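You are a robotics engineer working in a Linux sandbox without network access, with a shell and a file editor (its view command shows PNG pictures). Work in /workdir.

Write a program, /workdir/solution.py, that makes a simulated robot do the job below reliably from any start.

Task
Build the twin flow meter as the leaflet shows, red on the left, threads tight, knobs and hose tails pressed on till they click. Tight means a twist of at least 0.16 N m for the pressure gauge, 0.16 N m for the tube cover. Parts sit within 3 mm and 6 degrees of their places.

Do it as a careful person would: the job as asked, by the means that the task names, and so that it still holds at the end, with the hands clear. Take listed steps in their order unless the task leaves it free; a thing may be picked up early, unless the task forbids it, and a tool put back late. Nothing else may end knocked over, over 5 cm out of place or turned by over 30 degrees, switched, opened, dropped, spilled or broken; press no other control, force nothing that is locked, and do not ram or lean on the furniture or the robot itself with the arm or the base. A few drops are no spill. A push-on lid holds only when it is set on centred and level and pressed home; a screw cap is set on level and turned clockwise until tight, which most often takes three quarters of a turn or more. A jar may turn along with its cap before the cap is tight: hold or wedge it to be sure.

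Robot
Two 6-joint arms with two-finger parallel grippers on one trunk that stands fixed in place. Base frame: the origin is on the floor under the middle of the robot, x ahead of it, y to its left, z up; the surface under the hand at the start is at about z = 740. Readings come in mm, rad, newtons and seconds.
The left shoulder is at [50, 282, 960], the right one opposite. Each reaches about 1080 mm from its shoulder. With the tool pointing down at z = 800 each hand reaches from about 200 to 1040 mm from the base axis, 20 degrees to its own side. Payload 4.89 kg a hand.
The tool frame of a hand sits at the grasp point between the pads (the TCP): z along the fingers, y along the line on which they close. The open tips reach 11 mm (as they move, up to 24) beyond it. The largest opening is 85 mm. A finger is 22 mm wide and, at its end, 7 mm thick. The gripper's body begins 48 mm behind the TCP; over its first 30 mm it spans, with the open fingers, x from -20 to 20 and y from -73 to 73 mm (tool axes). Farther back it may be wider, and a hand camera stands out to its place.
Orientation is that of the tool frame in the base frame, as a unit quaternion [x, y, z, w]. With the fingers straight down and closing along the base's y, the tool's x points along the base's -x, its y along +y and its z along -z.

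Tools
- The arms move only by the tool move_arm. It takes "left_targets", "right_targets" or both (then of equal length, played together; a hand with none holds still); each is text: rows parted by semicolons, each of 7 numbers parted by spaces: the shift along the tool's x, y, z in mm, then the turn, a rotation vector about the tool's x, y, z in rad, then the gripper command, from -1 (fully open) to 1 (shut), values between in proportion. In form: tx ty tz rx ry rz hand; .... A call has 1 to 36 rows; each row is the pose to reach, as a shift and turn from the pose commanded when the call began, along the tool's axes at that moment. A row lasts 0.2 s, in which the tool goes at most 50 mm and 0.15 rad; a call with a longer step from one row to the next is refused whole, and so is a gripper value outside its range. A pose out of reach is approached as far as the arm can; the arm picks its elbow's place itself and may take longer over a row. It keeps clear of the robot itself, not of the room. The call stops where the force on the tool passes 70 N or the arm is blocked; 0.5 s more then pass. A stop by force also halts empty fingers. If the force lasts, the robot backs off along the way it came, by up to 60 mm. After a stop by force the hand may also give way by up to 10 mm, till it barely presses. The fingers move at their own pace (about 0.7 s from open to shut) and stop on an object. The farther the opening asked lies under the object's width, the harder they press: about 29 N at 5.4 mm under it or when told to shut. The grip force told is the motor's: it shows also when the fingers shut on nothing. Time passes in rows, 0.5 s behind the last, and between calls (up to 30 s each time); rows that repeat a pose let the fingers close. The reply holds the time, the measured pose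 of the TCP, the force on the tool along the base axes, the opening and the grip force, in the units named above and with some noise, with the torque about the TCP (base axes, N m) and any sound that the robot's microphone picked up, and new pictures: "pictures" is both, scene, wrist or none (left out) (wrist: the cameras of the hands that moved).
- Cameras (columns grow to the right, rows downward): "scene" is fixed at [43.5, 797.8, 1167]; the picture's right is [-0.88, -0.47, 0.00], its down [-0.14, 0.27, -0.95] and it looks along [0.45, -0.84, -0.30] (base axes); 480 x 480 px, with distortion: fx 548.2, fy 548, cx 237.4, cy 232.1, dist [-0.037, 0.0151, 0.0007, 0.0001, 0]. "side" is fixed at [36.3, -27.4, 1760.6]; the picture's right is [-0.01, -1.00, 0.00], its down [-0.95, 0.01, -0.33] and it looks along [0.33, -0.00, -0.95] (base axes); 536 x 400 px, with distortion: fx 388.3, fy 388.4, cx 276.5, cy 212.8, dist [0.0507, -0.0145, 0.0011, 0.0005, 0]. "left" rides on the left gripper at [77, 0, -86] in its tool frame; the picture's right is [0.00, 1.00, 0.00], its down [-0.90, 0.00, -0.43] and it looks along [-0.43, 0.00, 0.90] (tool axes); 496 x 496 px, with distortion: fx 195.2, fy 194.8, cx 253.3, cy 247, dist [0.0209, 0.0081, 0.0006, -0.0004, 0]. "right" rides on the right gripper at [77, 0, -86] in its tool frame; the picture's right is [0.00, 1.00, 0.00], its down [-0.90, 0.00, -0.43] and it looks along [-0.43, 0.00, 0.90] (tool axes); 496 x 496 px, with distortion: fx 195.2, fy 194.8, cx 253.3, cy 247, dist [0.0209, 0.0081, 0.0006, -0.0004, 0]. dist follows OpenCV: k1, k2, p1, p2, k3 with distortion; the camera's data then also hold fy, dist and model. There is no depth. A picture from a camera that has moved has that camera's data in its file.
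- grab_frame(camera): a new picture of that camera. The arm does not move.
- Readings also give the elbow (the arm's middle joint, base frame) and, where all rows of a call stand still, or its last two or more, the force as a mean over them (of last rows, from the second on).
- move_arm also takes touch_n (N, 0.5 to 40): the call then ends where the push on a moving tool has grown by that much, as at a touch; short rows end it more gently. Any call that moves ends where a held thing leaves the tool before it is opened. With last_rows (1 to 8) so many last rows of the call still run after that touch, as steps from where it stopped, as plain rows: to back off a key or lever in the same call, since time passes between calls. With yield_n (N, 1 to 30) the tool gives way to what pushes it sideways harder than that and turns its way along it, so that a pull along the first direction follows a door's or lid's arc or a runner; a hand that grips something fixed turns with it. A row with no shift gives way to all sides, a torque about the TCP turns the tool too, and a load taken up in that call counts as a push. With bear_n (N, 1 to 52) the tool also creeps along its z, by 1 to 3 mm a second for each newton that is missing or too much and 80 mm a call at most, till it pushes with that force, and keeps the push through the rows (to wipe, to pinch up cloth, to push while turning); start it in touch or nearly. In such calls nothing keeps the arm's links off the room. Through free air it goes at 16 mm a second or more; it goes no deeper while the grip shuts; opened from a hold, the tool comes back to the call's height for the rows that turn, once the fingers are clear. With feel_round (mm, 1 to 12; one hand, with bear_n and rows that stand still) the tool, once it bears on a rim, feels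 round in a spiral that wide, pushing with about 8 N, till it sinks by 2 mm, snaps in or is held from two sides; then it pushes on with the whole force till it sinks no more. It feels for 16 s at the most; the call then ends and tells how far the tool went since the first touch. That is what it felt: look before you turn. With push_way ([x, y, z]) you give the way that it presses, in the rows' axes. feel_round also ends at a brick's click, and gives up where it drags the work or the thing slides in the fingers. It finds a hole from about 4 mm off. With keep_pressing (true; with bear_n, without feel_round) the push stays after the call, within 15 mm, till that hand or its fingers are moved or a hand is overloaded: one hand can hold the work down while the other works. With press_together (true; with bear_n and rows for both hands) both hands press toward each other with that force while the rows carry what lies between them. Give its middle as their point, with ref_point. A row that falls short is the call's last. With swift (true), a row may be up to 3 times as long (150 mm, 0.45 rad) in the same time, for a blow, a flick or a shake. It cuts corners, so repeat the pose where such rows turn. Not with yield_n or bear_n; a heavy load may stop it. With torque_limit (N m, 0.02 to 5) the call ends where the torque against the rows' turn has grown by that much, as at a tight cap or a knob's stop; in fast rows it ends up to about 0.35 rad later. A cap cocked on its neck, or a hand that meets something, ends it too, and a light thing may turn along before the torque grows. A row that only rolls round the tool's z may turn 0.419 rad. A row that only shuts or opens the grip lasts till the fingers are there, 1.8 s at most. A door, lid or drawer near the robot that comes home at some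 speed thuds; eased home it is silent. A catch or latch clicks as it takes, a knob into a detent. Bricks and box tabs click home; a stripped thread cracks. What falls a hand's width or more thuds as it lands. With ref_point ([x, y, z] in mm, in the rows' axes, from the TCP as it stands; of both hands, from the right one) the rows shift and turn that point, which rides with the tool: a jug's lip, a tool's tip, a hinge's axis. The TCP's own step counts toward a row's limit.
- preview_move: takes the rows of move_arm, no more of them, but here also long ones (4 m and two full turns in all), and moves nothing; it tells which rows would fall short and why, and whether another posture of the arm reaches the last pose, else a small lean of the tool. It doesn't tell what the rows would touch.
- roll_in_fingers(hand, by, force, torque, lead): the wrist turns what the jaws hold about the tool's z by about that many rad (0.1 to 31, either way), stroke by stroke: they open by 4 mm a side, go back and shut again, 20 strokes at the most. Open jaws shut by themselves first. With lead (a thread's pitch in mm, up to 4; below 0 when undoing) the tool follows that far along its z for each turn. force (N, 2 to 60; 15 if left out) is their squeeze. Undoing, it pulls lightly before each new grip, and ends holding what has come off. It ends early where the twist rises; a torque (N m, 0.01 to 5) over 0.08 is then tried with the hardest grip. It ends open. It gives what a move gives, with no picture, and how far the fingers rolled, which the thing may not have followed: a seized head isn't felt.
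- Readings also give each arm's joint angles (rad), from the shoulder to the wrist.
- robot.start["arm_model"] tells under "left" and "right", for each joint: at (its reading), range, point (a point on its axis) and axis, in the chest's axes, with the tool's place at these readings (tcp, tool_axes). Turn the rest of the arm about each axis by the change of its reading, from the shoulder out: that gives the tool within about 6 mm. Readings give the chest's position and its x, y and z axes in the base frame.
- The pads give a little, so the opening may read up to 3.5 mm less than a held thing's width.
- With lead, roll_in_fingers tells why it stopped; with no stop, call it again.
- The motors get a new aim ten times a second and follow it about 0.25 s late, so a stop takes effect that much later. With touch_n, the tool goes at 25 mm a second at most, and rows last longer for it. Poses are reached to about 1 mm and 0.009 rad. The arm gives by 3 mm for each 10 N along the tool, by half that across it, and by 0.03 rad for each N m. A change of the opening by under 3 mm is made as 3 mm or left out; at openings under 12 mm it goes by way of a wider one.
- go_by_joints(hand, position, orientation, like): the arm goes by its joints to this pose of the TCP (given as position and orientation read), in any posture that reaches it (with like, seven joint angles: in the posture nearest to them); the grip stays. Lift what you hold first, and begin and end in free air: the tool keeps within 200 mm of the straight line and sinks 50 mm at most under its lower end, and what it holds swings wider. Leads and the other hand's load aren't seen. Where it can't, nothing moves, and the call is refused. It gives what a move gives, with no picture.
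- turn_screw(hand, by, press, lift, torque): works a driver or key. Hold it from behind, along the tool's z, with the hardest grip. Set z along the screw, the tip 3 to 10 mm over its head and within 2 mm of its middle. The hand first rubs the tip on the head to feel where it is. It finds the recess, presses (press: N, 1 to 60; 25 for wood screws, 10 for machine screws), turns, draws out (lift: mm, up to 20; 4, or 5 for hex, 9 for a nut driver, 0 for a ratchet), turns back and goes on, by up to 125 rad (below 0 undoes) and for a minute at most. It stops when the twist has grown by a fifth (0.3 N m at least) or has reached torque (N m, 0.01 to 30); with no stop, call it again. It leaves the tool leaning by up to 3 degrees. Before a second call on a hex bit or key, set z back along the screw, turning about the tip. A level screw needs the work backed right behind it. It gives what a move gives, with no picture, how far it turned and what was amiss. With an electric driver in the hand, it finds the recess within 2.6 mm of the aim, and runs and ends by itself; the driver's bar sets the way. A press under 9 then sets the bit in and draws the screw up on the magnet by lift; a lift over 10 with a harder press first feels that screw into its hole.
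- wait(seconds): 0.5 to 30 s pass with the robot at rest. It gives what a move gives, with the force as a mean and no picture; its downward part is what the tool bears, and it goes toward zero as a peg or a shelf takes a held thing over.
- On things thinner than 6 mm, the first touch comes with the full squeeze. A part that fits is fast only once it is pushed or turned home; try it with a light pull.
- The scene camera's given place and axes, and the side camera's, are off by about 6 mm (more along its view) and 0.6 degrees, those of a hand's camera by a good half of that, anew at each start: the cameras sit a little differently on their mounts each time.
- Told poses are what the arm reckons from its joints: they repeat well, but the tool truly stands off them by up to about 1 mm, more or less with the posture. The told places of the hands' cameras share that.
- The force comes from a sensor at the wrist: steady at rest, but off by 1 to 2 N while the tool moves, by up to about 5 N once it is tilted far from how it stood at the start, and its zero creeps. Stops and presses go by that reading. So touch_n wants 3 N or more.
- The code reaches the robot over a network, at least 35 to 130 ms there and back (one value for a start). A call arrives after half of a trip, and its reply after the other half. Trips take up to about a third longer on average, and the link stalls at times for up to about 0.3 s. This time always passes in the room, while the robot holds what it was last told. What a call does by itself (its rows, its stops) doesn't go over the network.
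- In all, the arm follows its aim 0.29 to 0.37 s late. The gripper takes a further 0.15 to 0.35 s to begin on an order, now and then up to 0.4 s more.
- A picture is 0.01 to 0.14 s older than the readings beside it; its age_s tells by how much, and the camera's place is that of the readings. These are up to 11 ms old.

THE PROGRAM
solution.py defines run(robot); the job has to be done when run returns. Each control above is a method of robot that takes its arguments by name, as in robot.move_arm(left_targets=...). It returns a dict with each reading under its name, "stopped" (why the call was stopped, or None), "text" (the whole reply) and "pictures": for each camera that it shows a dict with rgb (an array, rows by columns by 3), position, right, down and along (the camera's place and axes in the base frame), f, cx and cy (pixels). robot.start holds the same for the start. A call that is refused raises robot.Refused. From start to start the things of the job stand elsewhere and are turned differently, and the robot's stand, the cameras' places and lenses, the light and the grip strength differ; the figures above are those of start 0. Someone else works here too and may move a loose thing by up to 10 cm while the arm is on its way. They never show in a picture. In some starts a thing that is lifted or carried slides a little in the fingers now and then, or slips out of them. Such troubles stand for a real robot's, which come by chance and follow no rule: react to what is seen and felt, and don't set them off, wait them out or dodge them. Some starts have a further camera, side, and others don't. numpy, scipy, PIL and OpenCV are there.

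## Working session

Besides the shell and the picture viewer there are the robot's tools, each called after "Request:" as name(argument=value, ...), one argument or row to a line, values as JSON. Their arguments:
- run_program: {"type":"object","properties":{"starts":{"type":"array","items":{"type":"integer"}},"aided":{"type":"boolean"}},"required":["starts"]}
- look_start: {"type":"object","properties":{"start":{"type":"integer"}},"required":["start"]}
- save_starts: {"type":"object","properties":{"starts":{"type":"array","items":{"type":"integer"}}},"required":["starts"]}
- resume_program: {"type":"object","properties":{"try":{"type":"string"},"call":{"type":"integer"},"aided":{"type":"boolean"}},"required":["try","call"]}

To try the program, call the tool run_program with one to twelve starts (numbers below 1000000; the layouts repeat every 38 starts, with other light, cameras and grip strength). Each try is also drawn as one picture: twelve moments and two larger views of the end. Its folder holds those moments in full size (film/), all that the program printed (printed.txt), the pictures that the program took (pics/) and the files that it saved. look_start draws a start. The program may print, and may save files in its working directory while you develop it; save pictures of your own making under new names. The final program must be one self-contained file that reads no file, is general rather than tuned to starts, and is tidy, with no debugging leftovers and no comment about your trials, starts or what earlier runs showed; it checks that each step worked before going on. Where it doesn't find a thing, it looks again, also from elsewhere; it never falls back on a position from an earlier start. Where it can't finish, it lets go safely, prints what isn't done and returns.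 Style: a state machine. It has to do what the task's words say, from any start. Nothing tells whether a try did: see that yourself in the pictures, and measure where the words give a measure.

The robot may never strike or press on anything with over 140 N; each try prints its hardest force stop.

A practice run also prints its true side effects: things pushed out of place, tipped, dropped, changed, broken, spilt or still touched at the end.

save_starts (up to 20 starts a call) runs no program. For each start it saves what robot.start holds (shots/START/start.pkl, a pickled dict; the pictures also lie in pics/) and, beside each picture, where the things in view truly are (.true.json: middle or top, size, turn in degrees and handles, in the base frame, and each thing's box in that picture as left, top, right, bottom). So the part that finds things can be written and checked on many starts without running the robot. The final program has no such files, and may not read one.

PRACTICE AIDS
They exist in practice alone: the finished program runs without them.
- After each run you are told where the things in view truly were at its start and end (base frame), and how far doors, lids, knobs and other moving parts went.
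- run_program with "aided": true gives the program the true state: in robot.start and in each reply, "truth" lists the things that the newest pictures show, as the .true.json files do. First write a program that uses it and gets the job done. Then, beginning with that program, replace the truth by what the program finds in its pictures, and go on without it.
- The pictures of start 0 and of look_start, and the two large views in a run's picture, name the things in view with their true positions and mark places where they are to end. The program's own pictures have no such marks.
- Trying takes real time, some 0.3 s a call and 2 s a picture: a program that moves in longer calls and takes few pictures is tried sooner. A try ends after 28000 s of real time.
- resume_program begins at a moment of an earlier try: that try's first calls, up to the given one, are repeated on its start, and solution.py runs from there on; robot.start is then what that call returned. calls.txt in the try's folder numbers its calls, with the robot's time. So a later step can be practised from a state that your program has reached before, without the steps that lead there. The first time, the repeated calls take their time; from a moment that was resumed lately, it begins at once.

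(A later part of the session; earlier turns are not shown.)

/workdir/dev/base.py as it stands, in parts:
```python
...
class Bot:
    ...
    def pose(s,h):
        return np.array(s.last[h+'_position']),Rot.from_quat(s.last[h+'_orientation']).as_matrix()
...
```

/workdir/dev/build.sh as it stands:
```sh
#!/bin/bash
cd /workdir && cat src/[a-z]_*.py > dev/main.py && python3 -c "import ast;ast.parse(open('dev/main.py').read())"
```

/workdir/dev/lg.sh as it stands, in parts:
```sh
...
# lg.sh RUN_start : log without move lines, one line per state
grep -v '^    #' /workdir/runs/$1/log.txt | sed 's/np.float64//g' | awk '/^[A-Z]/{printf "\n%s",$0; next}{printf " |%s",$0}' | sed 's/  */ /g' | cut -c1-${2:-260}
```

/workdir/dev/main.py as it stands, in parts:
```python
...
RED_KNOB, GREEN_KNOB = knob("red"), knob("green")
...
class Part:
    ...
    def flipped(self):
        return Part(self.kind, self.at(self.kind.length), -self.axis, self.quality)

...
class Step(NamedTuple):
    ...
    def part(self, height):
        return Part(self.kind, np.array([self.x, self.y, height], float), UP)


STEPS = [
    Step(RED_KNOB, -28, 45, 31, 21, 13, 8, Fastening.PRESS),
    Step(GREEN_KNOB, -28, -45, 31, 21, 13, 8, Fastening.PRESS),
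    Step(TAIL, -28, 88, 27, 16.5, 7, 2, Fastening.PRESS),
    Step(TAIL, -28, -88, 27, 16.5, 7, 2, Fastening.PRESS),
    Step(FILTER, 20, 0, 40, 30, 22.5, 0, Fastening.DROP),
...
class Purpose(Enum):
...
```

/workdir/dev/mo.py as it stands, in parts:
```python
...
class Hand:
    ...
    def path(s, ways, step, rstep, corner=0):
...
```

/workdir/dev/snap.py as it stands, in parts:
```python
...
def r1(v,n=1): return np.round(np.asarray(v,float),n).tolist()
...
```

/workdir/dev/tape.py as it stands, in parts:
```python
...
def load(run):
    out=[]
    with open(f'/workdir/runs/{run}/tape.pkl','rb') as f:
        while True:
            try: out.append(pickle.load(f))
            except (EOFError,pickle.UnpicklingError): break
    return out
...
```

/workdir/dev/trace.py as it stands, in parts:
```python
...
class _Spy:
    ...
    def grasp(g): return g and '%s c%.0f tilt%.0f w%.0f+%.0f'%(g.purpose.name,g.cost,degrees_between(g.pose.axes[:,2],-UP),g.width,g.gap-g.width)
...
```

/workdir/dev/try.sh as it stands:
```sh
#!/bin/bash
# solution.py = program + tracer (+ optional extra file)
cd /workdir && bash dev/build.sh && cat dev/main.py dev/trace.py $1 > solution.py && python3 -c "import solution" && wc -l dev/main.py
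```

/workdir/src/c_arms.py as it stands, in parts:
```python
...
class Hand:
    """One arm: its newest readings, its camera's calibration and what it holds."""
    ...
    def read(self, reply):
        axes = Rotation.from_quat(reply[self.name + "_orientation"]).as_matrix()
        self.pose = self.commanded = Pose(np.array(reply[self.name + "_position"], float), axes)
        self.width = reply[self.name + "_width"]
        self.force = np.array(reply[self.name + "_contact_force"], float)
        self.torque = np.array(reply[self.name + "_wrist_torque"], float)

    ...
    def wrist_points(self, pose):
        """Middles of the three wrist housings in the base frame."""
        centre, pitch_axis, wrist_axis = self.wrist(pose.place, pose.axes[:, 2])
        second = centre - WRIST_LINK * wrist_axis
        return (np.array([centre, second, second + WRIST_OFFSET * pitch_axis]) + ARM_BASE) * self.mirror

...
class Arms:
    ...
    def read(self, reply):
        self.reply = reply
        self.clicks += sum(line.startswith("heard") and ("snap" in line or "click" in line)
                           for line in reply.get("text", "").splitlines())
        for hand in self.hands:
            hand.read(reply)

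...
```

```bash
cd /workdir; sort -k2 -n /tmp/choose_new.txt | cut -c1-300; for r in runs/0{14,16,17,19,24,25}_*; do awk -v r=$r '/^[A-Z]/{st=$0} /^    #/{last=$0} /TROUBLE.*slip/{print r, st, "|", substr(last,1,70)} /^END/{if($NF>0) print r,"FAILED",$0}' $r/log.txt; done | cut -c1-200
```

```text
024_start266 0 right hose tail MOVE c62 t0
024_start267 1 right hose tail PASS_ON c72 t15
024_start268 2 [clear tube cover 6 for 74]
024_start269 3 left hose tail PASS_ON c49 t0; [clear flow tube 5 for 88]; right hose tail MOVE c70 t0
024_start270 4 right hose tail MOVE c75 t15; [clear tube cover 25 for 131]; right tube cover MOVE c73 t40
024_start271 5 left red knob MOVE c53 t0; right hose tail PASS_ON c52 t0
024_start272 6 right hose tail PASS_ON c46 t0
024_start273 7 right hose tail MOVE c62 t0
024_start274 8 right green knob PASS_ON c46 t15; right hose tail MOVE c127 t0; filter MOVE c91 t40
024_start275 9 filter MOVE c146 t30
025_start276 10 right hose tail PASS_ON c72 t1; left red float MOVE c83 t0
025_start277 11 right hose tail MOVE c71 t0
025_start278 12 right hose tail PASS_ON c51 t0
025_start279 13 
025_start280 14 right hose tail MOVE c73 t15; [clear tube cover 6 for 177]; filter MOVE c84 t0
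025_start281 15 
025_start282 16 right green float SEAT c48 t10
025_start283 17 right green knob MOVE c53 t0; [clear tube cover 6 for 243]; right hose tail PASS_ON c58 t0
025_start284 18 right hose tail MOVE c72 t0
025_start285 19 right hose tail MOVE c73 t15
021_start20 20 left hose tail PASS_ON c55 t1; [clear flow tube 5 for 111]; right hose tail PASS_ON c83 t15; right tube cover PASS_ON c65 t15
022_start21 21 
021_start22 22 [clear tube cover 30 for 217]
014_start99 23 right hose tail PASS_ON c45 t0
019_start252 24 right hose tail MOVE c80 t15
019_start253 25 right hose tail PASS_ON c45 t0; left red float MOVE c101 t40
022_start26 26 
019_start255 27 [clear flow tube 5 for 71]; left hose tail PASS_ON c46 t0; [clear flow tube 5 for 100]; right hose tail MOVE c81 t0; [clear tube cover 31 for 132]; right green float MOVE c81 t0; right tube cover MOVE c79 t33
016_start180 28 [clear flow tube 5 for 72]
021_start29 29 [clear flow tube 5 for 84]; right green float MOVE c89 t0
016_start182 30 left hose tail MOVE c66 t15; [clear tube cover 5 for 72]
019_start259 31 left hose tail MOVE c62 t15; [clear tube cover 95 for inf]; right hose tail MOVE c73 t0
017_start222 32 right hose tail PASS_ON c65 t15; filter MOVE c64 t0
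021_start33 33 
016_start186 34 right hose tail MOVE c65 t0; filter SEAT c52 t10
019_start263 35 [clear tube cover 28 for 96]
019_start264 36 left hose tail MOVE c70 t0; [clear tube cover 69 for 286]; right hose tail MOVE c72 t0
019_start265 37 left hose tail MOVE c71 t15; right hose tail MOVE c80 t15; right green float SEAT c61 t10
runs/014_start107 FAILED END t620 left to do 9
runs/014_start89 FAILED END t629 left to do 10
runs/014_start92 HAND_OVER left hose tail #109 t126 pic35 left |     #110 127.1 l7 [304.9, 137.5, 909.7] w0.0 F[-1.0, 0.0, -1.0] Tz0.02
runs/014_start92 FAILED END t607 left to do 10
runs/014_start95 HAND_OVER right hose tail #159 t193 pic43 left |     #160 194.4 l9 [483.4, 68.4, 916.1] w0.0 F[0.0, -1.0, -0.0] Tz-0.02
runs/014_start95 FAILED END t811 left to do 9
runs/016_start177 FAILED END t489 left to do 4
runs/017_start199 FAILED END t308 left to do 8
runs/017_start201 HAND_OVER right hose tail #159 t193 pic43 right |     #160 193.8 r13 [300.2, -214.8, 814.2] w0.0 F[-0.0, 0.0, -0.0] Tz-0
runs/019_start263 PICK left tube cover #350 t439 pic78 right |     #354 446.3 r3 [360.7, 153.8, 809.5] w22.8 F[-0.0, -0.0, 0.0] Tz0.0
runs/019_start263 SET_DOWN left tube cover #358 t452 pic80 right |     #361 458.4 r14 [293.5, 134.9, 797.3] w0.0 F[-1.0, 0.0, 0.0] Tz0.04
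runs/019_start264 SET_DOWN right hose tail #179 t244 pic46 left |     #181 247.9 l17 [342.2, -22.0, 900.5] w0.0 F[-1.0, -0.0, 0.0] Tz-0.
runs/019_start264 FAILED END t960 left to do 9
runs/024_start269 SEAT right green float #370 t482 pic80 left |     #372 484.6 l15 [373.9, 97.4, 927.9] w0.0 F[0.0, -0.0, -0.0] Tz0.00
runs/025_start283 FAILED END t431 left to do 11
```

```bash
cd /workdir; for r in runs/02[123]_*; do awk -v r=$r '/DROP/{if(d)print r,d,"ok"; d=$0} /SKIP/{print r,d,"LOST",$0; d=""} END{if(d)print r,d,"ok"}' $r/log.txt; done | sed 's/np.float64//g; s/runs\///; s/  */ /g' | sort -k3,4 | cut -c1-130
```

```text
022_start1 DROP filter [-20.0, 1.0, 85.0] lean 0 ok
021_start12 DROP flow tube [-17.0, -66.0, 100.0] lean 0 LOST SKIP right flow tube
021_start16 DROP flow tube [47.0, 39.0, 184.0] lean 0 ok
021_start2 DROP flow tube [87.0, 110.0, 168.0] lean 0 ok
021_start20 DROP flow tube [-24.0, 67.0, 184.0] lean 0 ok
021_start29 DROP flow tube [-23.0, -49.0, 168.0] lean 0 LOST SKIP right flow tube
022_start1 DROP flow tube [54.0, -95.0, 184.0] lean 0 ok
022_start13 DROP flow tube [-14.0, 66.0, 101.0] lean 0 ok
022_start17 DROP flow tube [-18.0, -66.0, 156.0] lean 0 ok
022_start21 DROP flow tube [18.0, -80.0, 184.0] lean 0 ok
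022_start6 DROP flow tube [88.0, -109.0, 168.0] lean 0 ok
023_start18 DROP flow tube [-15.0, 66.0, 101.0] lean 0 ok
023_start19 DROP flow tube [88.0, 110.0, 184.0] lean 0 ok
021_start22 DROP gauge [-19.0, 0.0, 97.0] lean 0 LOST SKIP gauge
021_start20 DROP gauge [-20.0, -0.0, 146.0] lean 0 ok
022_start3 DROP gauge [-21.0, 0.0, 146.0] lean 0 LOST SKIP gauge
021_start2 DROP gauge [-22.0, 0.0, 146.0] lean 0 ok
021_start5 DROP gauge [-48.0, -167.0, 146.0] lean 0 ok
023_start18 DROP gauge [15.0, -0.0, 146.0] lean 0 ok
023_start23 DROP gauge [19.0, -23.0, 154.0] lean 24 ok
022_start6 DROP gauge [67.0, 16.0, 158.0] lean 47 ok
023_start19 DROP gauge [78.0, 52.0, 146.0] lean 0 ok
023_start4 DROP gauge [82.0, -25.0, 146.0] lean 0 ok
021_start5 DROP green float [-16.0, -67.0, 140.0] lean 0 LOST SKIP right green float
022_start10 DROP green float [-8.0, -67.0, 160.0] lean 11 ok
022_start21 DROP green float [-16.0, -66.0, 140.0] lean 0 ok
023_start4 DROP green float [43.0, 214.0, 150.0] lean 0 ok
023_start7 DROP green float [109.0, -46.0, 150.0] lean 0 LOST SKIP right green float
022_start6 DROP green knob [-45.0, 149.0, 134.0] lean 0 ok
021_start22 DROP hose tail [-35.0, 76.0, 153.0] lean 11 ok
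021_start33 DROP hose tail [-39.0, 107.0, 148.0] lean 0 ok
021_start5 DROP hose tail [117.0, -1.0, 138.0] lean 101 LOST SKIP right hose tail
021_start5 DROP hose tail [22.0, 60.0, 163.0] lean 63 ok
022_start10 DROP hose tail [-46.0, -84.0, 154.0] lean 11 ok
022_start13 DROP hose tail [-47.0, 62.0, 154.0] lean 11 ok
022_start21 DROP hose tail [20.0, 92.0, 168.0] lean 62 ok
022_start21 DROP hose tail [70.0, 55.0, 24.0] lean 90 ok
022_start26 DROP hose tail [23.0, -38.0, 151.0] lean 78 ok
022_start3 DROP hose tail [99.0, 146.0, 134.0] lean 91 ok
023_start18 DROP hose tail [2.0, -60.0, 166.0] lean 59 ok
023_start19 DROP hose tail [-38.0, 84.0, 157.0] lean 69 ok
023_start23 DROP hose tail [61.0, -14.0, 173.0] lean 45 ok
023_start30 DROP hose tail [72.0, 68.0, 136.0] lean 92 ok
021_start12 DROP red float [-36.0, 26.0, 150.0] lean 0 ok
021_start20 DROP red float [-16.0, 65.0, 140.0] lean 0 LOST SKIP left red float
021_start22 DROP red float [-15.0, 66.0, 140.0] lean 0 LOST SKIP left red float
021_start29 DROP red float [-16.0, 66.0, 140.0] lean 0 LOST SKIP left red float
023_start0 DROP red float [-15.0, 66.0, 150.0] lean 0 ok
023_start23 DROP red float [61.0, -22.0, 195.0] lean 45 ok
023_start4 DROP red float [-16.0, 67.0, 150.0] lean 0 LOST SKIP left red float
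021_start12 DROP red knob [-4.0, -136.0, 134.0] lean 0 ok
021_start33 DROP red knob [-50.0, -190.0, 134.0] lean 0 ok
021_start2 DROP tube cover [-28.0, 11.0, 211.0] lean 0 ok
021_start20 DROP tube cover [-16.0, 66.0, 184.0] lean 0 ok
021_start22 DROP tube cover [33.0, 122.0, 193.0] lean 0 ok
021_start29 DROP tube cover [-14.0, 1.0, 182.0] lean 78 ok
022_start10 DROP tube cover [-2.0, -34.0, 213.0] lean 34 ok
022_start13 DROP tube cover [75.0, -140.0, 195.0] lean 95 ok
022_start17 DROP tube cover [-15.0, 66.0, 185.0] lean 0 ok
022_start6 DROP tube cover [-40.0, -140.0, 184.0] lean 85 ok
023_start15 DROP tube cover [-46.0, -15.0, 214.0] lean 11 ok
023_start18 DROP tube cover [10.0, 10.0, 210.0] lean 52 ok
023_start30 DROP tube cover [-16.0, 64.0, 185.0] lean 0 ok
023_start7 DROP tube cover [-16.0, 65.0, 185.0] lean 0 ok
```

```bash
cd /workdir; export OMP_NUM_THREADS=1 OPENBLAS_NUM_THREADS=1; cat > dev/x_flip.py <<'E'


# ---- harness: each knob is misread till it has been picked for the seat or passed on once; only the knobs are mounted
def SETUP(job):
    global right_way_up
    say=job.arms.robot.say; job.steps=job.steps[:2]; true=right_way_up; wrong={RED_KNOB,GREEN_KNOB}
    def right_way_up(part,views):
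        p=true(part,views)
        return p.flipped() if p.kind in wrong else p
    pick=job.pick
    def picking():
        r=pick()
        if job.grasp.purpose is not Purpose.MOVE or job.part.lean>140: wrong.discard(job.part.kind); say('  HARNESS honest from now on')
        return r
    job.pick=picking
    mp=job.map
    def mapping():
        steps=job.steps; job.steps=steps+list(STEPS[2:])
        try: return mp()
        finally: job.steps=steps
    job.map=mapping
E
bash dev/try.sh dev/x_flip.py
```

```text
2123 dev/main.py
```

Request:
run_program(
  starts=[283,267,271,274,278,280,281,284],
  aided=true,
)

```text
start 283: the program ran to its end; ended at 379 s after 241 calls; force stops 0; side effects: none; picture: runs/026_start283/film.png
truly, at the start (base frame, mm): sintered filter middle [438.0, -203.0, 759.0], turned 48.0 degrees; flow tube middle [598.0, 60.0, 792.0], turned -90.0 degrees; red float middle [511.0, -216.0, 759.0], turned 12.0 degrees; flow tube middle [598.0, -160.0, 792.0], turned -90.0 degrees; green float middle [615.0, 181.0, 759.0], turned -58.0 degrees; pressure gauge middle [588.0, -91.0, 771.0], turned 96.0 degrees; tube cover middle [530.0, 166.0, 769.0], turned -89.0 degrees; red valve knob middle [391.0, -115.0, 759.0], turned -154.0 degrees; hose tail middle [530.0, 93.0, 775.0], turned -90.0 degrees; tube cover middle [590.0, -225.0, 801.0], turned -90.0 degrees; green valve knob middle [365.0, 57.0, 753.0], turned 81.0 degrees; hose tail middle [563.0, -158.0, 758.0], turned 56.0 degrees; retaining knob middle [473.0, -423.0, 836.0], turned -90.0 degrees; rusty drive roll middle [473.0, -423.0, 815.0], turned -90.0 degrees; new drive roll middle [540.0, -311.0, 757.0], turned -56.0 degrees; retaining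 knob middle [473.0, -507.0, 836.0], turned -90.0 degrees
truly, at the end (base frame, mm): sintered filter middle [438.0, -203.0, 759.0], turned 48.0 degrees; flow tube middle [598.0, 60.0, 792.0], turned -90.0 degrees; red float middle [511.0, -216.0, 759.0], turned 12.0 degrees; flow tube middle [598.0, -160.0, 792.0], turned -90.0 degrees; green float middle [615.0, 181.0, 759.0], turned -58.0 degrees; pressure gauge middle [588.0, -91.0, 771.0], turned 96.0 degrees; tube cover middle [530.0, 166.0, 769.0], turned -89.0 degrees; red valve knob middle [442.0, -5.0, 803.0], turned 128.0 degrees; hose tail middle [530.0, 93.0, 775.0], turned -90.0 degrees; tube cover middle [590.0, -225.0, 801.0], turned -90.0 degrees; green valve knob middle [442.0, -95.0, 803.0], turned -159.0 degrees; hose tail middle [563.0, -158.0, 758.0], turned 56.0 degrees; retaining knob middle [473.0, -423.0, 836.0], turned -90.0 degrees; retaining knob middle [473.0, -507.0, 836.0], turned -90.0 degrees; wire drive leaflet middle [742.0, -485.0, 873.0], turned -90.0 degrees; rusty drive roll middle [473.0, -423.0, 815.0], turned -90.0 degrees
seat: the right green knob did not go in
seat: the right green knob did not go in
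seat: the right green knob did not go in
seat: the right green knob did not go in
The flow meter is built.

start 267: the program ran to its end; ended at 202 s after 150 calls; force stops 0; side effects: none; picture: runs/026_start267/film.png
truly, at the start (base frame, mm): sintered filter middle [279.0, 148.0, 749.0], turned -150.0 degrees; flow tube middle [498.0, 210.0, 792.0], turned -90.0 degrees; red float middle [295.0, 55.0, 759.0], turned -91.0 degrees; flow tube middle [498.0, -10.0, 792.0], turned -90.0 degrees; green float middle [457.0, 405.0, 759.0], turned -134.0 degrees; pressure gauge middle [498.0, 47.0, 771.0], turned -42.0 degrees; tube cover middle [490.0, 275.0, 801.0], turned -90.0 degrees; red valve knob middle [276.0, 18.0, 755.0], turned 178.0 degrees; hose tail middle [376.0, 256.0, 758.0], turned 51.0 degrees; tube cover middle [490.0, -75.0, 801.0], turned -90.0 degrees; green valve knob middle [273.0, 208.0, 754.0], turned -138.0 degrees; hose tail middle [398.0, -47.0, 758.0], turned 112.0 degrees; room light switch middle [736.0, 420.0, 1148.0], turned to 8.0 degrees (shut -8.0, open 8.0); torch leaflet middle [641.0, 535.0, 873.0], turned -90.0 degrees; wire liner middle [490.0, 430.0, 794.0], turned -90.0 degrees; light wall switch middle [736.0, 220.0, 1148.0], turned to 8.0 degrees (shut -8.0, open 8.0)
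truly, at the end (base frame, mm): sintered filter middle [279.0, 148.0, 749.0], turned -150.0 degrees; flow tube middle [498.0, 210.0, 792.0], turned -90.0 degrees; red float middle [295.0, 55.0, 759.0], turned -91.0 degrees; flow tube middle [498.0, -10.0, 792.0], turned -90.0 degrees; green float middle [457.0, 405.0, 759.0], turned -134.0 degrees; pressure gauge middle [498.0, 47.0, 771.0], turned -42.0 degrees; tube cover middle [490.0, 275.0, 801.0], turned -90.0 degrees; red valve knob middle [342.0, 145.0, 803.0], turned 68.0 degrees; hose tail middle [376.0, 256.0, 758.0], turned 51.0 degrees; tube cover middle [490.0, -75.0, 801.0], turned -90.0 degrees; green valve knob middle [342.0, 55.0, 803.0], turned -7.0 degrees; hose tail middle [398.0, -47.0, 758.0], turned 112.0 degrees; wire liner middle [490.0, 430.0, 794.0], turned -90.0 degrees; retaining knob middle [373.0, -357.0, 836.0], turned -90.0 degrees; torch leaflet middle [641.0, 535.0, 873.0], turned -90.0 degrees; push-on nozzle middle [480.0, 360.0, 780.0], turned -90.0 degrees
truly, parts that move: room light switch turns from -8 (shut) to 8 (open) degrees: 8 at the start, 8 to 8 on the way, 8 at the end; light wall switch turns from -8 (shut) to 8 (open) degrees: 8 at the start, 8 to 8 on the way, 8 at the end
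The flow meter is built.

start 271: the program ran to its end; ended at 467 s after 276 calls; force stops 20, the hardest at 99 N; side effects: fm knob purge is still touched; picture: runs/026_start271/film.png
truly, at the start (base frame, mm): sintered filter middle [460.0, 169.0, 759.0], turned 69.0 degrees; flow tube middle [498.0, 110.0, 792.0], turned -90.0 degrees; red float middle [273.0, -218.0, 749.0], turned 38.0 degrees; flow tube middle [498.0, -110.0, 792.0], turned -90.0 degrees; green float middle [297.0, 142.0, 759.0], turned 89.0 degrees; pressure gauge middle [483.0, -29.0, 771.0], turned -24.0 degrees; tube cover middle [366.0, 147.0, 769.0], turned 161.0 degrees; red valve knob middle [262.0, -124.0, 753.0], turned -88.0 degrees; hose tail middle [435.0, 225.0, 757.0], turned -90.0 degrees; tube cover middle [490.0, -175.0, 801.0], turned -90.0 degrees; green valve knob middle [330.0, 254.0, 759.0], turned 151.0 degrees; hose tail middle [407.0, -152.0, 758.0], turned -52.0 degrees; room light switch middle [736.0, 320.0, 1148.0], turned to 8.0 degrees (shut -8.0, open 8.0); light wall switch middle [736.0, 120.0, 1148.0], turned to 8.0 degrees (shut -8.0, open 8.0); new drive roll middle [440.0, -261.0, 757.0], turned -56.0 degrees; flow meter leaflet middle [642.0, 0.0, 873.0], turned -90.0 degrees
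truly, at the end (base frame, mm): sintered filter middle [460.0, 169.0, 759.0], turned 69.0 degrees; flow tube middle [498.0, 110.0, 792.0], turned -90.0 degrees; red float middle [273.0, -218.0, 749.0], turned 38.0 degrees; flow tube middle [498.0, -110.0, 792.0], turned -90.0 degrees; green float middle [297.0, 142.0, 759.0], turned 89.0 degrees; pressure gauge middle [483.0, -29.0, 771.0], turned -24.0 degrees; tube cover middle [366.0, 147.0, 769.0], turned 161.0 degrees; red valve knob middle [342.0, 45.0, 803.0], turned 154.0 degrees; hose tail middle [435.0, 225.0, 757.0], turned -90.0 degrees; tube cover middle [490.0, -175.0, 801.0], turned -90.0 degrees; green valve knob middle [343.0, -163.0, 781.0], turned 16.0 degrees; hose tail middle [407.0, -152.0, 758.0], turned -52.0 degrees; new drive roll middle [350.0, -261.0, 757.0], turned -73.0 degrees; new drive roll middle [440.0, -261.0, 757.0], turned -56.0 degrees; room light switch middle [736.0, 320.0, 1148.0], turned to 8.0 degrees (shut -8.0, open 8.0); flow meter block middle [380.0, 0.0, 783.0], turned -90.0 degrees
truly, parts that move: room light switch turns from -8 (shut) to 8 (open) degrees: 8 at the start, 8 to 8 on the way, 8 at the end; light wall switch turns from -8 (shut) to 8 (open) degrees: 8 at the start, 8 to 8 on the way, 8 at the end
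(the readings are from after the stop); the commanded pose is now the measured one
set_down: stopped in row 6 (right hand): the force on the tool passed its limit at 70 N (the readings are from after the stop); the commanded pose is now the measured one
set_down: stopped in row 6 (right hand): the force on the tool passed its limit at 70 N (the readings are from after the stop); the commanded pose is now the measured one
set_down: stopped in row 6 (right hand): the force on the tool passed its limit at 70 N (the readings are from after the stop); the commanded pose is now the measured one
set_down: stopped in row 6 (right hand): the force on the tool passed its limit at 70 N (the readings are from after the stop); the commanded pose is now the measured one
set_down: stopped in row 6 (right hand): the force on the tool passed its limit at 70 N (the readings are from after the stop); the commanded pose is now the measured one
recover: stopped in row 1 (right hand): the force on the tool passed its limit at 70 N (the readings are from after the stop); the commanded pose is now the measured one
set_down: stopped in row 6 (right hand): the force on the tool passed its limit at 70 N (the readings are from after the stop); the commanded pose is now the measured one
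set_down: stopped in row 6 (right hand): the force on the tool passed its limit at 70 N (the readings are from after the stop); the commanded pose is now the measured one
set_down: stopped in row 6 (right hand): the force on the tool passed its limit at 70 N (the readings are from after the stop); the commanded pose is now the measured one
set_down: stopped in row 6 (right hand): the force on the tool passed its limit at 70 N (the readings are from after the stop); the commanded pose is now the measured one
set_down: stopped in row 6 (right hand): the force on the tool passed its limit at 70 N (the readings are from after the stop); the commanded pose is now the measured one
set_down: stopped in row 6 (right hand): the force on the tool passed its limit at 70 N (the readings are from after the stop); the commanded pose is now the measured one
give_up: stopped in row 1 (right hand): the force on the tool passed its limit at 99 N (the readings are from after the stop); the commanded pose is now the measured one
finish: stopped in row 1 (right hand): the force on the tool passed its limit at 70 N (the readings are from after the stop); the commanded pose is now the measured one
Not done: right green knob

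start 274: the program ran to its end; ended at 351 s after 223 calls; force stops 0; side effects: none; picture: runs/026_start274/film.png
truly, at the start (base frame, mm): sintered filter middle [336.0, -216.0, 745.0], turned -2.0 degrees; flow tube middle [548.0, 110.0, 792.0], turned -90.0 degrees; red float middle [517.0, 51.0, 759.0], turned -169.0 degrees; flow tube middle [548.0, -110.0, 792.0], turned -90.0 degrees; green float middle [505.0, 319.0, 759.0], turned -52.0 degrees; pressure gauge middle [540.0, -36.0, 771.0], turned -145.0 degrees; tube cover middle [488.0, 198.0, 769.0], turned -66.0 degrees; red valve knob middle [339.0, -118.0, 759.0], turned -90.0 degrees; hose tail middle [465.0, 126.0, 758.0], turned 7.0 degrees; tube cover middle [558.0, -203.0, 769.0], turned 47.0 degrees; green valve knob middle [312.0, 245.0, 753.0], turned 71.0 degrees; hose tail middle [469.0, -171.0, 758.0], turned 8.0 degrees; push-on nozzle middle [530.0, 260.0, 780.0], turned -90.0 degrees; flow meter leaflet middle [692.0, 0.0, 873.0], turned -90.0 degrees; wire liner middle [540.0, 330.0, 794.0], turned -90.0 degrees; retaining knob middle [423.0, -373.0, 836.0], turned -90.0 degrees
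truly, at the end (base frame, mm): sintered filter middle [336.0, -216.0, 745.0], turned -2.0 degrees; flow tube middle [548.0, 110.0, 792.0], turned -90.0 degrees; red float middle [517.0, 51.0, 759.0], turned -169.0 degrees; flow tube middle [548.0, -110.0, 792.0], turned -90.0 degrees; green float middle [505.0, 319.0, 759.0], turned -52.0 degrees; pressure gauge middle [540.0, -36.0, 771.0], turned -145.0 degrees; tube cover middle [488.0, 198.0, 769.0], turned -66.0 degrees; red valve knob middle [392.0, 45.0, 803.0], turned 6.0 degrees; hose tail middle [465.0, 126.0, 758.0], turned 7.0 degrees; tube cover middle [558.0, -203.0, 769.0], turned 47.0 degrees; green valve knob middle [392.0, -45.0, 803.0], turned -50.0 degrees; hose tail middle [469.0, -171.0, 758.0], turned 8.0 degrees; retaining knob middle [423.0, -457.0, 836.0], turned -90.0 degrees; retaining knob middle [423.0, -373.0, 836.0], turned -90.0 degrees; wire drive leaflet middle [692.0, -435.0, 873.0], turned -90.0 degrees; burnt drive roll middle [423.0, -457.0, 815.0], turned -90.0 degrees
seat: the right green knob did not go in
seat: the right green knob did not go in
seat: the right green knob did not go in
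seat: the right green knob did not go in
The flow meter is built.

start 278: the program ran to its end; ended at 224 s after 168 calls; force stops 0; side effects: none; picture: runs/026_start278/film.png
truly, at the start (base frame, mm): sintered filter middle [345.0, 130.0, 759.0], turned 85.0 degrees; flow tube middle [548.0, 210.0, 792.0], turned -90.0 degrees; red float middle [312.0, -115.0, 749.0], turned -115.0 degrees; flow tube middle [548.0, -10.0, 792.0], turned -90.0 degrees; green float middle [345.0, 173.0, 759.0], turned -10.0 degrees; pressure gauge middle [553.0, 43.0, 771.0], turned 180.0 degrees; tube cover middle [372.0, 252.0, 769.0], turned -20.0 degrees; red valve knob middle [394.0, -82.0, 759.0], turned -132.0 degrees; hose tail middle [511.0, 258.0, 758.0], turned -13.0 degrees; tube cover middle [540.0, -75.0, 801.0], turned -90.0 degrees; green valve knob middle [335.0, 319.0, 754.0], turned -116.0 degrees; hose tail middle [460.0, -96.0, 758.0], turned -35.0 degrees; light wall switch middle [786.0, 220.0, 1148.0], turned to 8.0 degrees (shut -8.0, open 8.0); room light switch middle [786.0, 420.0, 1148.0], turned to 8.0 degrees (shut -8.0, open 8.0); new drive roll middle [490.0, -161.0, 757.0], turned -56.0 degrees; retaining knob middle [423.0, -273.0, 836.0], turned -90.0 degrees
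truly, at the end (base frame, mm): sintered filter middle [345.0, 130.0, 759.0], turned 85.0 degrees; flow tube middle [548.0, 210.0, 792.0], turned -90.0 degrees; red float middle [312.0, -115.0, 749.0], turned -115.0 degrees; flow tube middle [548.0, -10.0, 792.0], turned -90.0 degrees; green float middle [345.0, 173.0, 759.0], turned -10.0 degrees; pressure gauge middle [553.0, 43.0, 771.0], turned 180.0 degrees; tube cover middle [372.0, 252.0, 769.0], turned -20.0 degrees; red valve knob middle [392.0, 145.0, 803.0], turned -159.0 degrees; hose tail middle [511.0, 258.0, 758.0], turned -13.0 degrees; tube cover middle [540.0, -75.0, 801.0], turned -90.0 degrees; green valve knob middle [392.0, 55.0, 803.0], turned -54.0 degrees; hose tail middle [460.0, -96.0, 758.0], turned -35.0 degrees; wire liner middle [540.0, 430.0, 794.0], turned -90.0 degrees; retaining knob middle [423.0, -357.0, 836.0], turned -90.0 degrees; torch leaflet middle [692.0, 535.0, 873.0], turned -90.0 degrees; push-on nozzle middle [530.0, 360.0, 780.0], turned -90.0 degrees
truly, parts that move: light wall switch turns from -8 (shut) to 8 (open) degrees: 8 at the start, 8 to 8 on the way, 8 at the end; room light switch turns from -8 (shut) to 8 (open) degrees: 8 at the start, 8 to 8 on the way, 8 at the end
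The flow meter is built.

start 280: the program ran to its end; ended at 264 s after 204 calls; force stops 0; side effects: none; picture: runs/026_start280/film.png
truly, at the start (base frame, mm): sintered filter middle [409.0, 217.0, 745.0], turned 174.0 degrees; flow tube middle [448.0, 110.0, 792.0], turned -90.0 degrees; red float middle [392.0, -155.0, 759.0], turned 58.0 degrees; flow tube middle [448.0, -110.0, 792.0], turned -90.0 degrees; green float middle [467.0, 215.0, 749.0], turned 150.0 degrees; pressure gauge middle [445.0, 0.0, 775.0], turned -90.0 degrees; tube cover middle [440.0, 175.0, 801.0], turned -90.0 degrees; red valve knob middle [224.0, -83.0, 754.0], turned -146.0 degrees; hose tail middle [380.0, 170.0, 758.0], turned 28.0 degrees; tube cover middle [264.0, -162.0, 769.0], turned 163.0 degrees; green valve knob middle [223.0, 144.0, 754.0], turned 144.0 degrees; hose tail middle [413.0, -97.0, 758.0], turned -63.0 degrees; light wall switch middle [686.0, 120.0, 1148.0], turned to 8.0 degrees (shut -8.0, open 8.0); wire liner middle [440.0, 330.0, 794.0], turned -90.0 degrees; push-on nozzle middle [430.0, 260.0, 780.0], turned -90.0 degrees; torch leaflet middle [592.0, 435.0, 873.0], turned -90.0 degrees
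truly, at the end (base frame, mm): sintered filter middle [409.0, 217.0, 745.0], turned 174.0 degrees; flow tube middle [448.0, 110.0, 792.0], turned -90.0 degrees; red float middle [392.0, -155.0, 759.0], turned 58.0 degrees; flow tube middle [448.0, -110.0, 792.0], turned -90.0 degrees; green float middle [467.0, 215.0, 749.0], turned 150.0 degrees; pressure gauge middle [445.0, 0.0, 775.0], turned -90.0 degrees; tube cover middle [440.0, 175.0, 801.0], turned -90.0 degrees; red valve knob middle [292.0, 45.0, 803.0], turned -8.0 degrees; hose tail middle [380.0, 170.0, 758.0], turned 28.0 degrees; tube cover middle [264.0, -162.0, 769.0], turned 163.0 degrees; green valve knob middle [292.0, -45.0, 803.0], turned 38.0 degrees; hose tail middle [413.0, -97.0, 758.0], turned -63.0 degrees; retaining knob middle [323.0, -457.0, 836.0], turned -90.0 degrees; retaining knob middle [323.0, -373.0, 836.0], turned -90.0 degrees; torch leaflet middle [592.0, 435.0, 873.0], turned -90.0 degrees; wire drive leaflet middle [592.0, -435.0, 873.0], turned -90.0 degrees
truly, parts that move: light wall switch turns from -8 (shut) to 8 (open) degrees: 8 at the start, 8 to 8 on the way, 8 at the end
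inspect: the green knob is not where it was
The flow meter is built.

start 281: the program ran to its end; ended at 215 s after 167 calls; force stops 0; side effects: none; picture: runs/026_start281/film.png
truly, at the start (base frame, mm): sintered filter middle [315.0, 68.0, 749.0], turned -72.0 degrees; flow tube middle [548.0, 160.0, 792.0], turned -90.0 degrees; red float middle [399.0, -162.0, 749.0], turned -91.0 degrees; flow tube middle [548.0, -60.0, 792.0], turned -90.0 degrees; green float middle [469.0, 241.0, 759.0], turned -146.0 degrees; pressure gauge middle [535.0, 99.0, 771.0], turned -62.0 degrees; tube cover middle [361.0, 295.0, 768.0], turned 151.0 degrees; red valve knob middle [328.0, -170.0, 754.0], turned -105.0 degrees; hose tail middle [411.0, 190.0, 758.0], turned 30.0 degrees; tube cover middle [540.0, -125.0, 801.0], turned -90.0 degrees; green valve knob middle [335.0, 207.0, 759.0], turned -16.0 degrees; hose tail middle [461.0, -118.0, 758.0], turned 1.0 degrees; wire liner middle [540.0, 380.0, 794.0], turned -90.0 degrees; push-on nozzle middle [530.0, 310.0, 780.0], turned -90.0 degrees; torch leaflet middle [692.0, 485.0, 873.0], turned -90.0 degrees; heavy contact tip middle [465.0, 360.0, 769.0], turned -90.0 degrees
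truly, at the end (base frame, mm): sintered filter middle [315.0, 68.0, 749.0], turned -72.0 degrees; flow tube middle [548.0, 160.0, 792.0], turned -90.0 degrees; red float middle [399.0, -162.0, 749.0], turned -91.0 degrees; flow tube middle [548.0, -60.0, 792.0], turned -90.0 degrees; green float middle [469.0, 241.0, 759.0], turned -146.0 degrees; pressure gauge middle [535.0, 99.0, 771.0], turned -62.0 degrees; tube cover middle [361.0, 295.0, 768.0], turned 151.0 degrees; red valve knob middle [392.0, 95.0, 803.0], turned -149.0 degrees; hose tail middle [411.0, 190.0, 758.0], turned 30.0 degrees; tube cover middle [540.0, -125.0, 801.0], turned -90.0 degrees; green valve knob middle [392.0, 5.0, 803.0], turned -47.0 degrees; hose tail middle [461.0, -118.0, 758.0], turned 1.0 degrees; retaining knob middle [423.0, -407.0, 836.0], turned -90.0 degrees; wire liner middle [540.0, 380.0, 794.0], turned -90.0 degrees; torch leaflet middle [692.0, 485.0, 873.0], turned -90.0 degrees; burnt drive roll middle [423.0, -407.0, 815.0], turned -90.0 degrees
The flow meter is built.

start 284: the program ran to its end; ended at 381 s after 284 calls; force stops 0; side effects: none; picture: runs/026_start284/film.png
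truly, at the start (base frame, mm): sintered filter middle [448.0, -148.0, 759.0], turned 116.0 degrees; flow tube middle [498.0, 110.0, 792.0], turned -90.0 degrees; red float middle [349.0, 124.0, 759.0], turned -170.0 degrees; flow tube middle [498.0, -110.0, 792.0], turned -90.0 degrees; green float middle [281.0, 222.0, 749.0], turned 82.0 degrees; pressure gauge middle [495.0, 0.0, 775.0], turned -90.0 degrees; tube cover middle [360.0, 165.0, 769.0], turned -159.0 degrees; red valve knob middle [315.0, -193.0, 759.0], turned 120.0 degrees; hose tail middle [455.0, 163.0, 758.0], turned -85.0 degrees; tube cover middle [490.0, -175.0, 801.0], turned -90.0 degrees; green valve knob middle [276.0, 131.0, 755.0], turned 165.0 degrees; hose tail middle [402.0, -161.0, 758.0], turned -110.0 degrees; wire drive leaflet middle [642.0, -435.0, 873.0], turned -90.0 degrees; push-on nozzle middle [480.0, 260.0, 780.0], turned -90.0 degrees; wire liner middle [490.0, 330.0, 794.0], turned -90.0 degrees; retaining knob middle [373.0, -373.0, 836.0], turned -90.0 degrees
truly, at the end (base frame, mm): sintered filter middle [448.0, -148.0, 759.0], turned 116.0 degrees; flow tube middle [498.0, 110.0, 792.0], turned -90.0 degrees; red float middle [349.0, 124.0, 759.0], turned -170.0 degrees; flow tube middle [498.0, -110.0, 792.0], turned -90.0 degrees; green float middle [281.0, 222.0, 749.0], turned 82.0 degrees; pressure gauge middle [495.0, 0.0, 775.0], turned -90.0 degrees; tube cover middle [360.0, 165.0, 769.0], turned -159.0 degrees; red valve knob middle [342.0, 45.0, 803.0], turned -171.0 degrees; hose tail middle [455.0, 163.0, 758.0], turned -85.0 degrees; tube cover middle [341.0, -166.0, 801.0], turned -90.0 degrees; green valve knob middle [342.0, -45.0, 803.0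], turned -97.0 degrees; hose tail middle [402.0, -161.0, 758.0], turned -110.0 degrees; retaining knob middle [373.0, -457.0, 836.0], turned -90.0 degrees; retaining knob middle [373.0, -373.0, 836.0], turned -90.0 degrees; torch leaflet middle [642.0, 435.0, 873.0], turned -90.0 degrees; burnt drive roll middle [373.0, -457.0, 815.0], turned -90.0 degrees
hand_over: the part slipped out of the fingers
The flow meter is built.
```

```bash
cd /workdir; awk '/^CHOOSE right green/{f=1} f' runs/026_start271/log.txt | sed 's/np.float64//g' | cut -c1-190 | grep -v preview | head -60; cat > /tmp/a.py <<'E'
import sys; sys.path.insert(0,'/workdir/dev')
from snap import *
T=load('026_start271')
for i,(n,kw,r) in enumerate(T):
    if n=='move_arm' and r.get('stopped') and '70 N' in r['stopped']:
        print(i,r['text']); print(T[i-1][0],T[i-1][2]['text'][:600]); h=Hand('right',-1); h.read(r); print(r1(h.pose.axes,2)); print(h.wrist_points(h.pose).round()); break
E
python3 /tmp/a.py
```

```text
CHOOSE right green knob #202 t338 pic63 right
    #203 349.6 l5 [620.5, 247.3, 1073.6] w84.9 F[-0.0, 1.0, 0.0] Tz0.02 
  chose right MOVE c119 tilt30 w27+6 [-40.0, 254.0, -27.0]
INSPECT right green knob #206 t350 pic63 right
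    #208 353.3 r4 [263.2, 221.9, 897.8] w32.5 F[0.0, 0.0, 0.0] Tz0.00 
    #211 355.1 r3 [363.1, 320.2, 899.7] w32.5 F[0.0, 1.0, 0.0] Tz0.01 
    #213 357.2 r6 [352.5, 231.9, 810.3] w32.5 F[-1.0, 2.0, 2.0] Tz0.12 
  seen q0.83 err[1.1, -0.1, -0.8] lean 180/0 MOVE c122 tilt30 w27+6
PICK right green knob #215 t357 pic66 right
    #216 361.8 r1 [353.8, 231.5, 810.4] w32.5 F[-0.0, 3.0, 2.0] Tz0.13 
    #217 363.9 r7 [340.5, 244.5, 780.9] w32.5 F[-1.0, 2.0, 2.0] Tz0.08 {'touch_n': 4.0}
    #218 365.5 r1 [340.7, 244.4, 781.0] w26.7 F[-1.0, 2.0, 2.0] Tz0.09 
    #219 366.8 r3 [340.6, 244.4, 811.0] w26.7 F[-0.0, 2.0, 2.0] Tz0.10 
  HARNESS honest from now on
SET_DOWN right green knob #219 t367 pic66 right
    #221 373.7 r25 [351.3, -183.2, 799.4] w26.4 F[-2.0, 5.0, 2.0] Tz0.04  stopped in row 25 (right hand): the force on the tool passed its limit at 70 N (the readings are from after th
  TROUBLE stopped in row 25 (right hand): the force on the tool passed its limit at 70 N (the readings are from after the stop); the commanded pose is now the measured one
RECOVER right green knob #221 t374 pic66 right
    #223 375.8 r9 [353.7, -185.2, 796.3] w26.4 F[-1.0, 4.0, 3.0] Tz0.19  stopped in row 2 (right hand): the force on the tool passed its limit at 70 N (the readings are from after the
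  TROUBLE stopped in row 2 (right hand): the force on the tool passed its limit at 70 N (the readings are from after the stop); the commanded pose is now the measured one
RECOVER right green knob #223 t376 pic66 right
    #225 380.0 r9 [353.2, -185.2, 901.6] w26.4 F[-1.0, 4.0, 3.0] Tz0.09 
SET_DOWN right green knob #225 t380 pic66 right
    #227 382.9 r6 [350.2, -182.9, 800.2] w26.4 F[-2.0, 6.0, 4.0] Tz0.15  stopped in row 6 (right hand): the force on the tool passed its limit at 70 N (the readings are from after the
  TROUBLE stopped in row 6 (right hand): the force on the tool passed its limit at 70 N (the readings are from after the stop); the commanded pose is now the measured one
RECOVER right green knob #227 t383 pic66 right
    #229 387.6 r9 [352.4, -184.4, 900.0] w26.4 F[-1.0, 4.0, 2.0] Tz0.10 
SET_DOWN right green knob #229 t388 pic66 right
    #231 390.4 r6 [353.3, -184.5, 796.9] w26.4 F[-2.0, 5.0, 3.0] Tz0.09  stopped in row 6 (right hand): the force on the tool passed its limit at 70 N (the readings are from after the
  TROUBLE stopped in row 6 (right hand): the force on the tool passed its limit at 70 N (the readings are from after the stop); the commanded pose is now the measured one
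RECOVER right green knob #231 t390 pic66 right
    #233 394.6 r9 [353.1, -185.1, 900.9] w26.4 F[-1.0, 5.0, 3.0] Tz0.20 
SET_DOWN right green knob #233 t395 pic66 right
    #235 397.5 r6 [350.8, -183.5, 799.4] w26.4 F[-2.0, 6.0, 3.0] Tz0.20  stopped in row 6 (right hand): the force on the tool passed its limit at 70 N (the readings are from after the
  TROUBLE stopped in row 6 (right hand): the force on the tool passed its limit at 70 N (the readings are from after the stop); the commanded pose is now the measured one
RECOVER right green knob #235 t398 pic66 right
    #237 400.8 r9 [352.6, -183.7, 900.5] w26.4 F[-1.0, 5.0, 3.0] Tz0.18 
SET_DOWN right green knob #237 t401 pic66 right
    #239 403.8 r6 [353.8, -185.8, 793.4] w26.4 F[-3.0, 6.0, 6.0] Tz0.08  stopped in row 6 (right hand): the force on the tool passed its limit at 70 N (the readings are from after the
  TROUBLE stopped in row 6 (right hand): the force on the tool passed its limit at 70 N (the readings are from after the stop); the commanded pose is now the measured one
RECOVER right green knob #239 t404 pic66 right
    #241 408.6 r10 [353.8, -186.4, 901.6] w26.4 F[-1.0, 4.0, 2.0] Tz0.08 
SET_DOWN right green knob #241 t409 pic66 right
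    #243 411.5 r6 [348.0, -181.4, 801.3] w26.4 F[-3.0, 7.0, 4.0] Tz0.15  stopped in row 6 (right hand): the force on the tool passed its limit at 70 N (the readings are from after the
  TROUBLE stopped in row 6 (right hand): the force on the tool passed its limit at 70 N (the readings are from after the stop); the commanded pose is now the measured one
RECOVER right green knob #243 t412 pic66 right
    #245 416.2 r9 [351.4, -184.3, 901.3] w26.4 F[-1.0, 5.0, 2.0] Tz0.16 
SET_DOWN right green knob #245 t416 pic66 right
    #247 419.1 r6 [355.1, -185.4, 792.3] w26.4 F[7.0, 0.0, -3.0] Tz0.52  stopped in row 6 (right hand): the force on the tool passed its limit at 70 N (the readings are from after the
  TROUBLE stopped in row 6 (right hand): the force on the tool passed its limit at 70 N (the readings are from after the stop); the commanded pose is now the measured one
RECOVER right green knob #247 t419 pic66 right
    #249 420.7 r10 [356.0, -186.2, 793.5] w26.4 F[-2.0, 6.0, 7.0] Tz0.08  stopped in row 1 (right hand): the force on the tool passed its limit at 70 N (the readings are from after the
  TROUBLE stopped in row 1 (right hand): the force on the tool passed its limit at 70 N (the readings are from after the stop); the commanded pose is now the measured one
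RECOVER right green knob #249 t421 pic66 right
    #251 425.1 r10 [354.5, -185.7, 901.4] w26.4 F[-1.0, 5.0, 2.0] Tz0.15 
SET_DOWN right green knob #251 t425 pic66 right
    #253 427.9 r6 [350.8, -182.8, 799.9] w26.4 F[-3.0, 6.0, 3.0] Tz0.11  stopped in row 6 (right hand): the force on the tool passed its limit at 70 N (the readings are from after the
  TROUBLE stopped in row 6 (right hand): the force on the tool passed its limit at 70 N (the readings are from after the stop); the commanded pose is now the measured one
RECOVER right green knob #253 t428 pic66 right
    #255 432.0 r9 [352.5, -184.2, 900.6] w26.4 F[-1.0, 5.0, 3.0] Tz0.16 
221 time_s: 373.7
left_position: [619.0, 249.0, 1077.0]
left_orientation: [0.001, 1.0, -0.002, 0.003]
left_contact_force: [-1.2, 0.8, 3.6]
left_wrist_torque: [-0.1, -0.12, 0.02]
left_width: 85.2
left_grip_force: 0.1
left_joint angles: [0.066, 0.194, 0.0, 1.527, 1.724, 1.569, 0.065]
left_elbow: [141.0, 408.0, 1377.0]
right_position: [351.3, -183.2, 799.4]
right_orientation: [0.433, 0.753, 0.247, -0.43]
right_contact_force: [-2.4, 4.6, 2.3]
right_wrist_torque: [-0.54, -0.31, 0.04]
right_width: 26.4
right_grip_force: 39.9
right_joint angles: [-0.201, 0.374, 0.0, 2.358, 1.883, 0.873, 0.518]
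right_elbow: [213.1, -444.0, 1356.1]
right joints allow a turn about the tool's z of: [2.443, -3.491]
chest position: [-0.5, 0.7, 960.0]
chest axes: [[1.0, 0.0002, 0.0007], [-0.0002, 1.0, -0.0006], [-0.0007, 0.0006, 1.0]]
stops so far: 1, the hardest at 70 N
stopped in row 25 (right hand): the force on the tool passed its limit at 70 N (the readings are from after the stop); the commanded pose is now the measured one
preview_move every row is in reach
[[-0.26, 0.86, -0.43], [0.44, 0.5, 0.74], [0.86, -0.0, -0.51]]
[[ 456. -363.  922.]
 [ 391. -350.  997.]
 [ 365. -481.  997.]]
```

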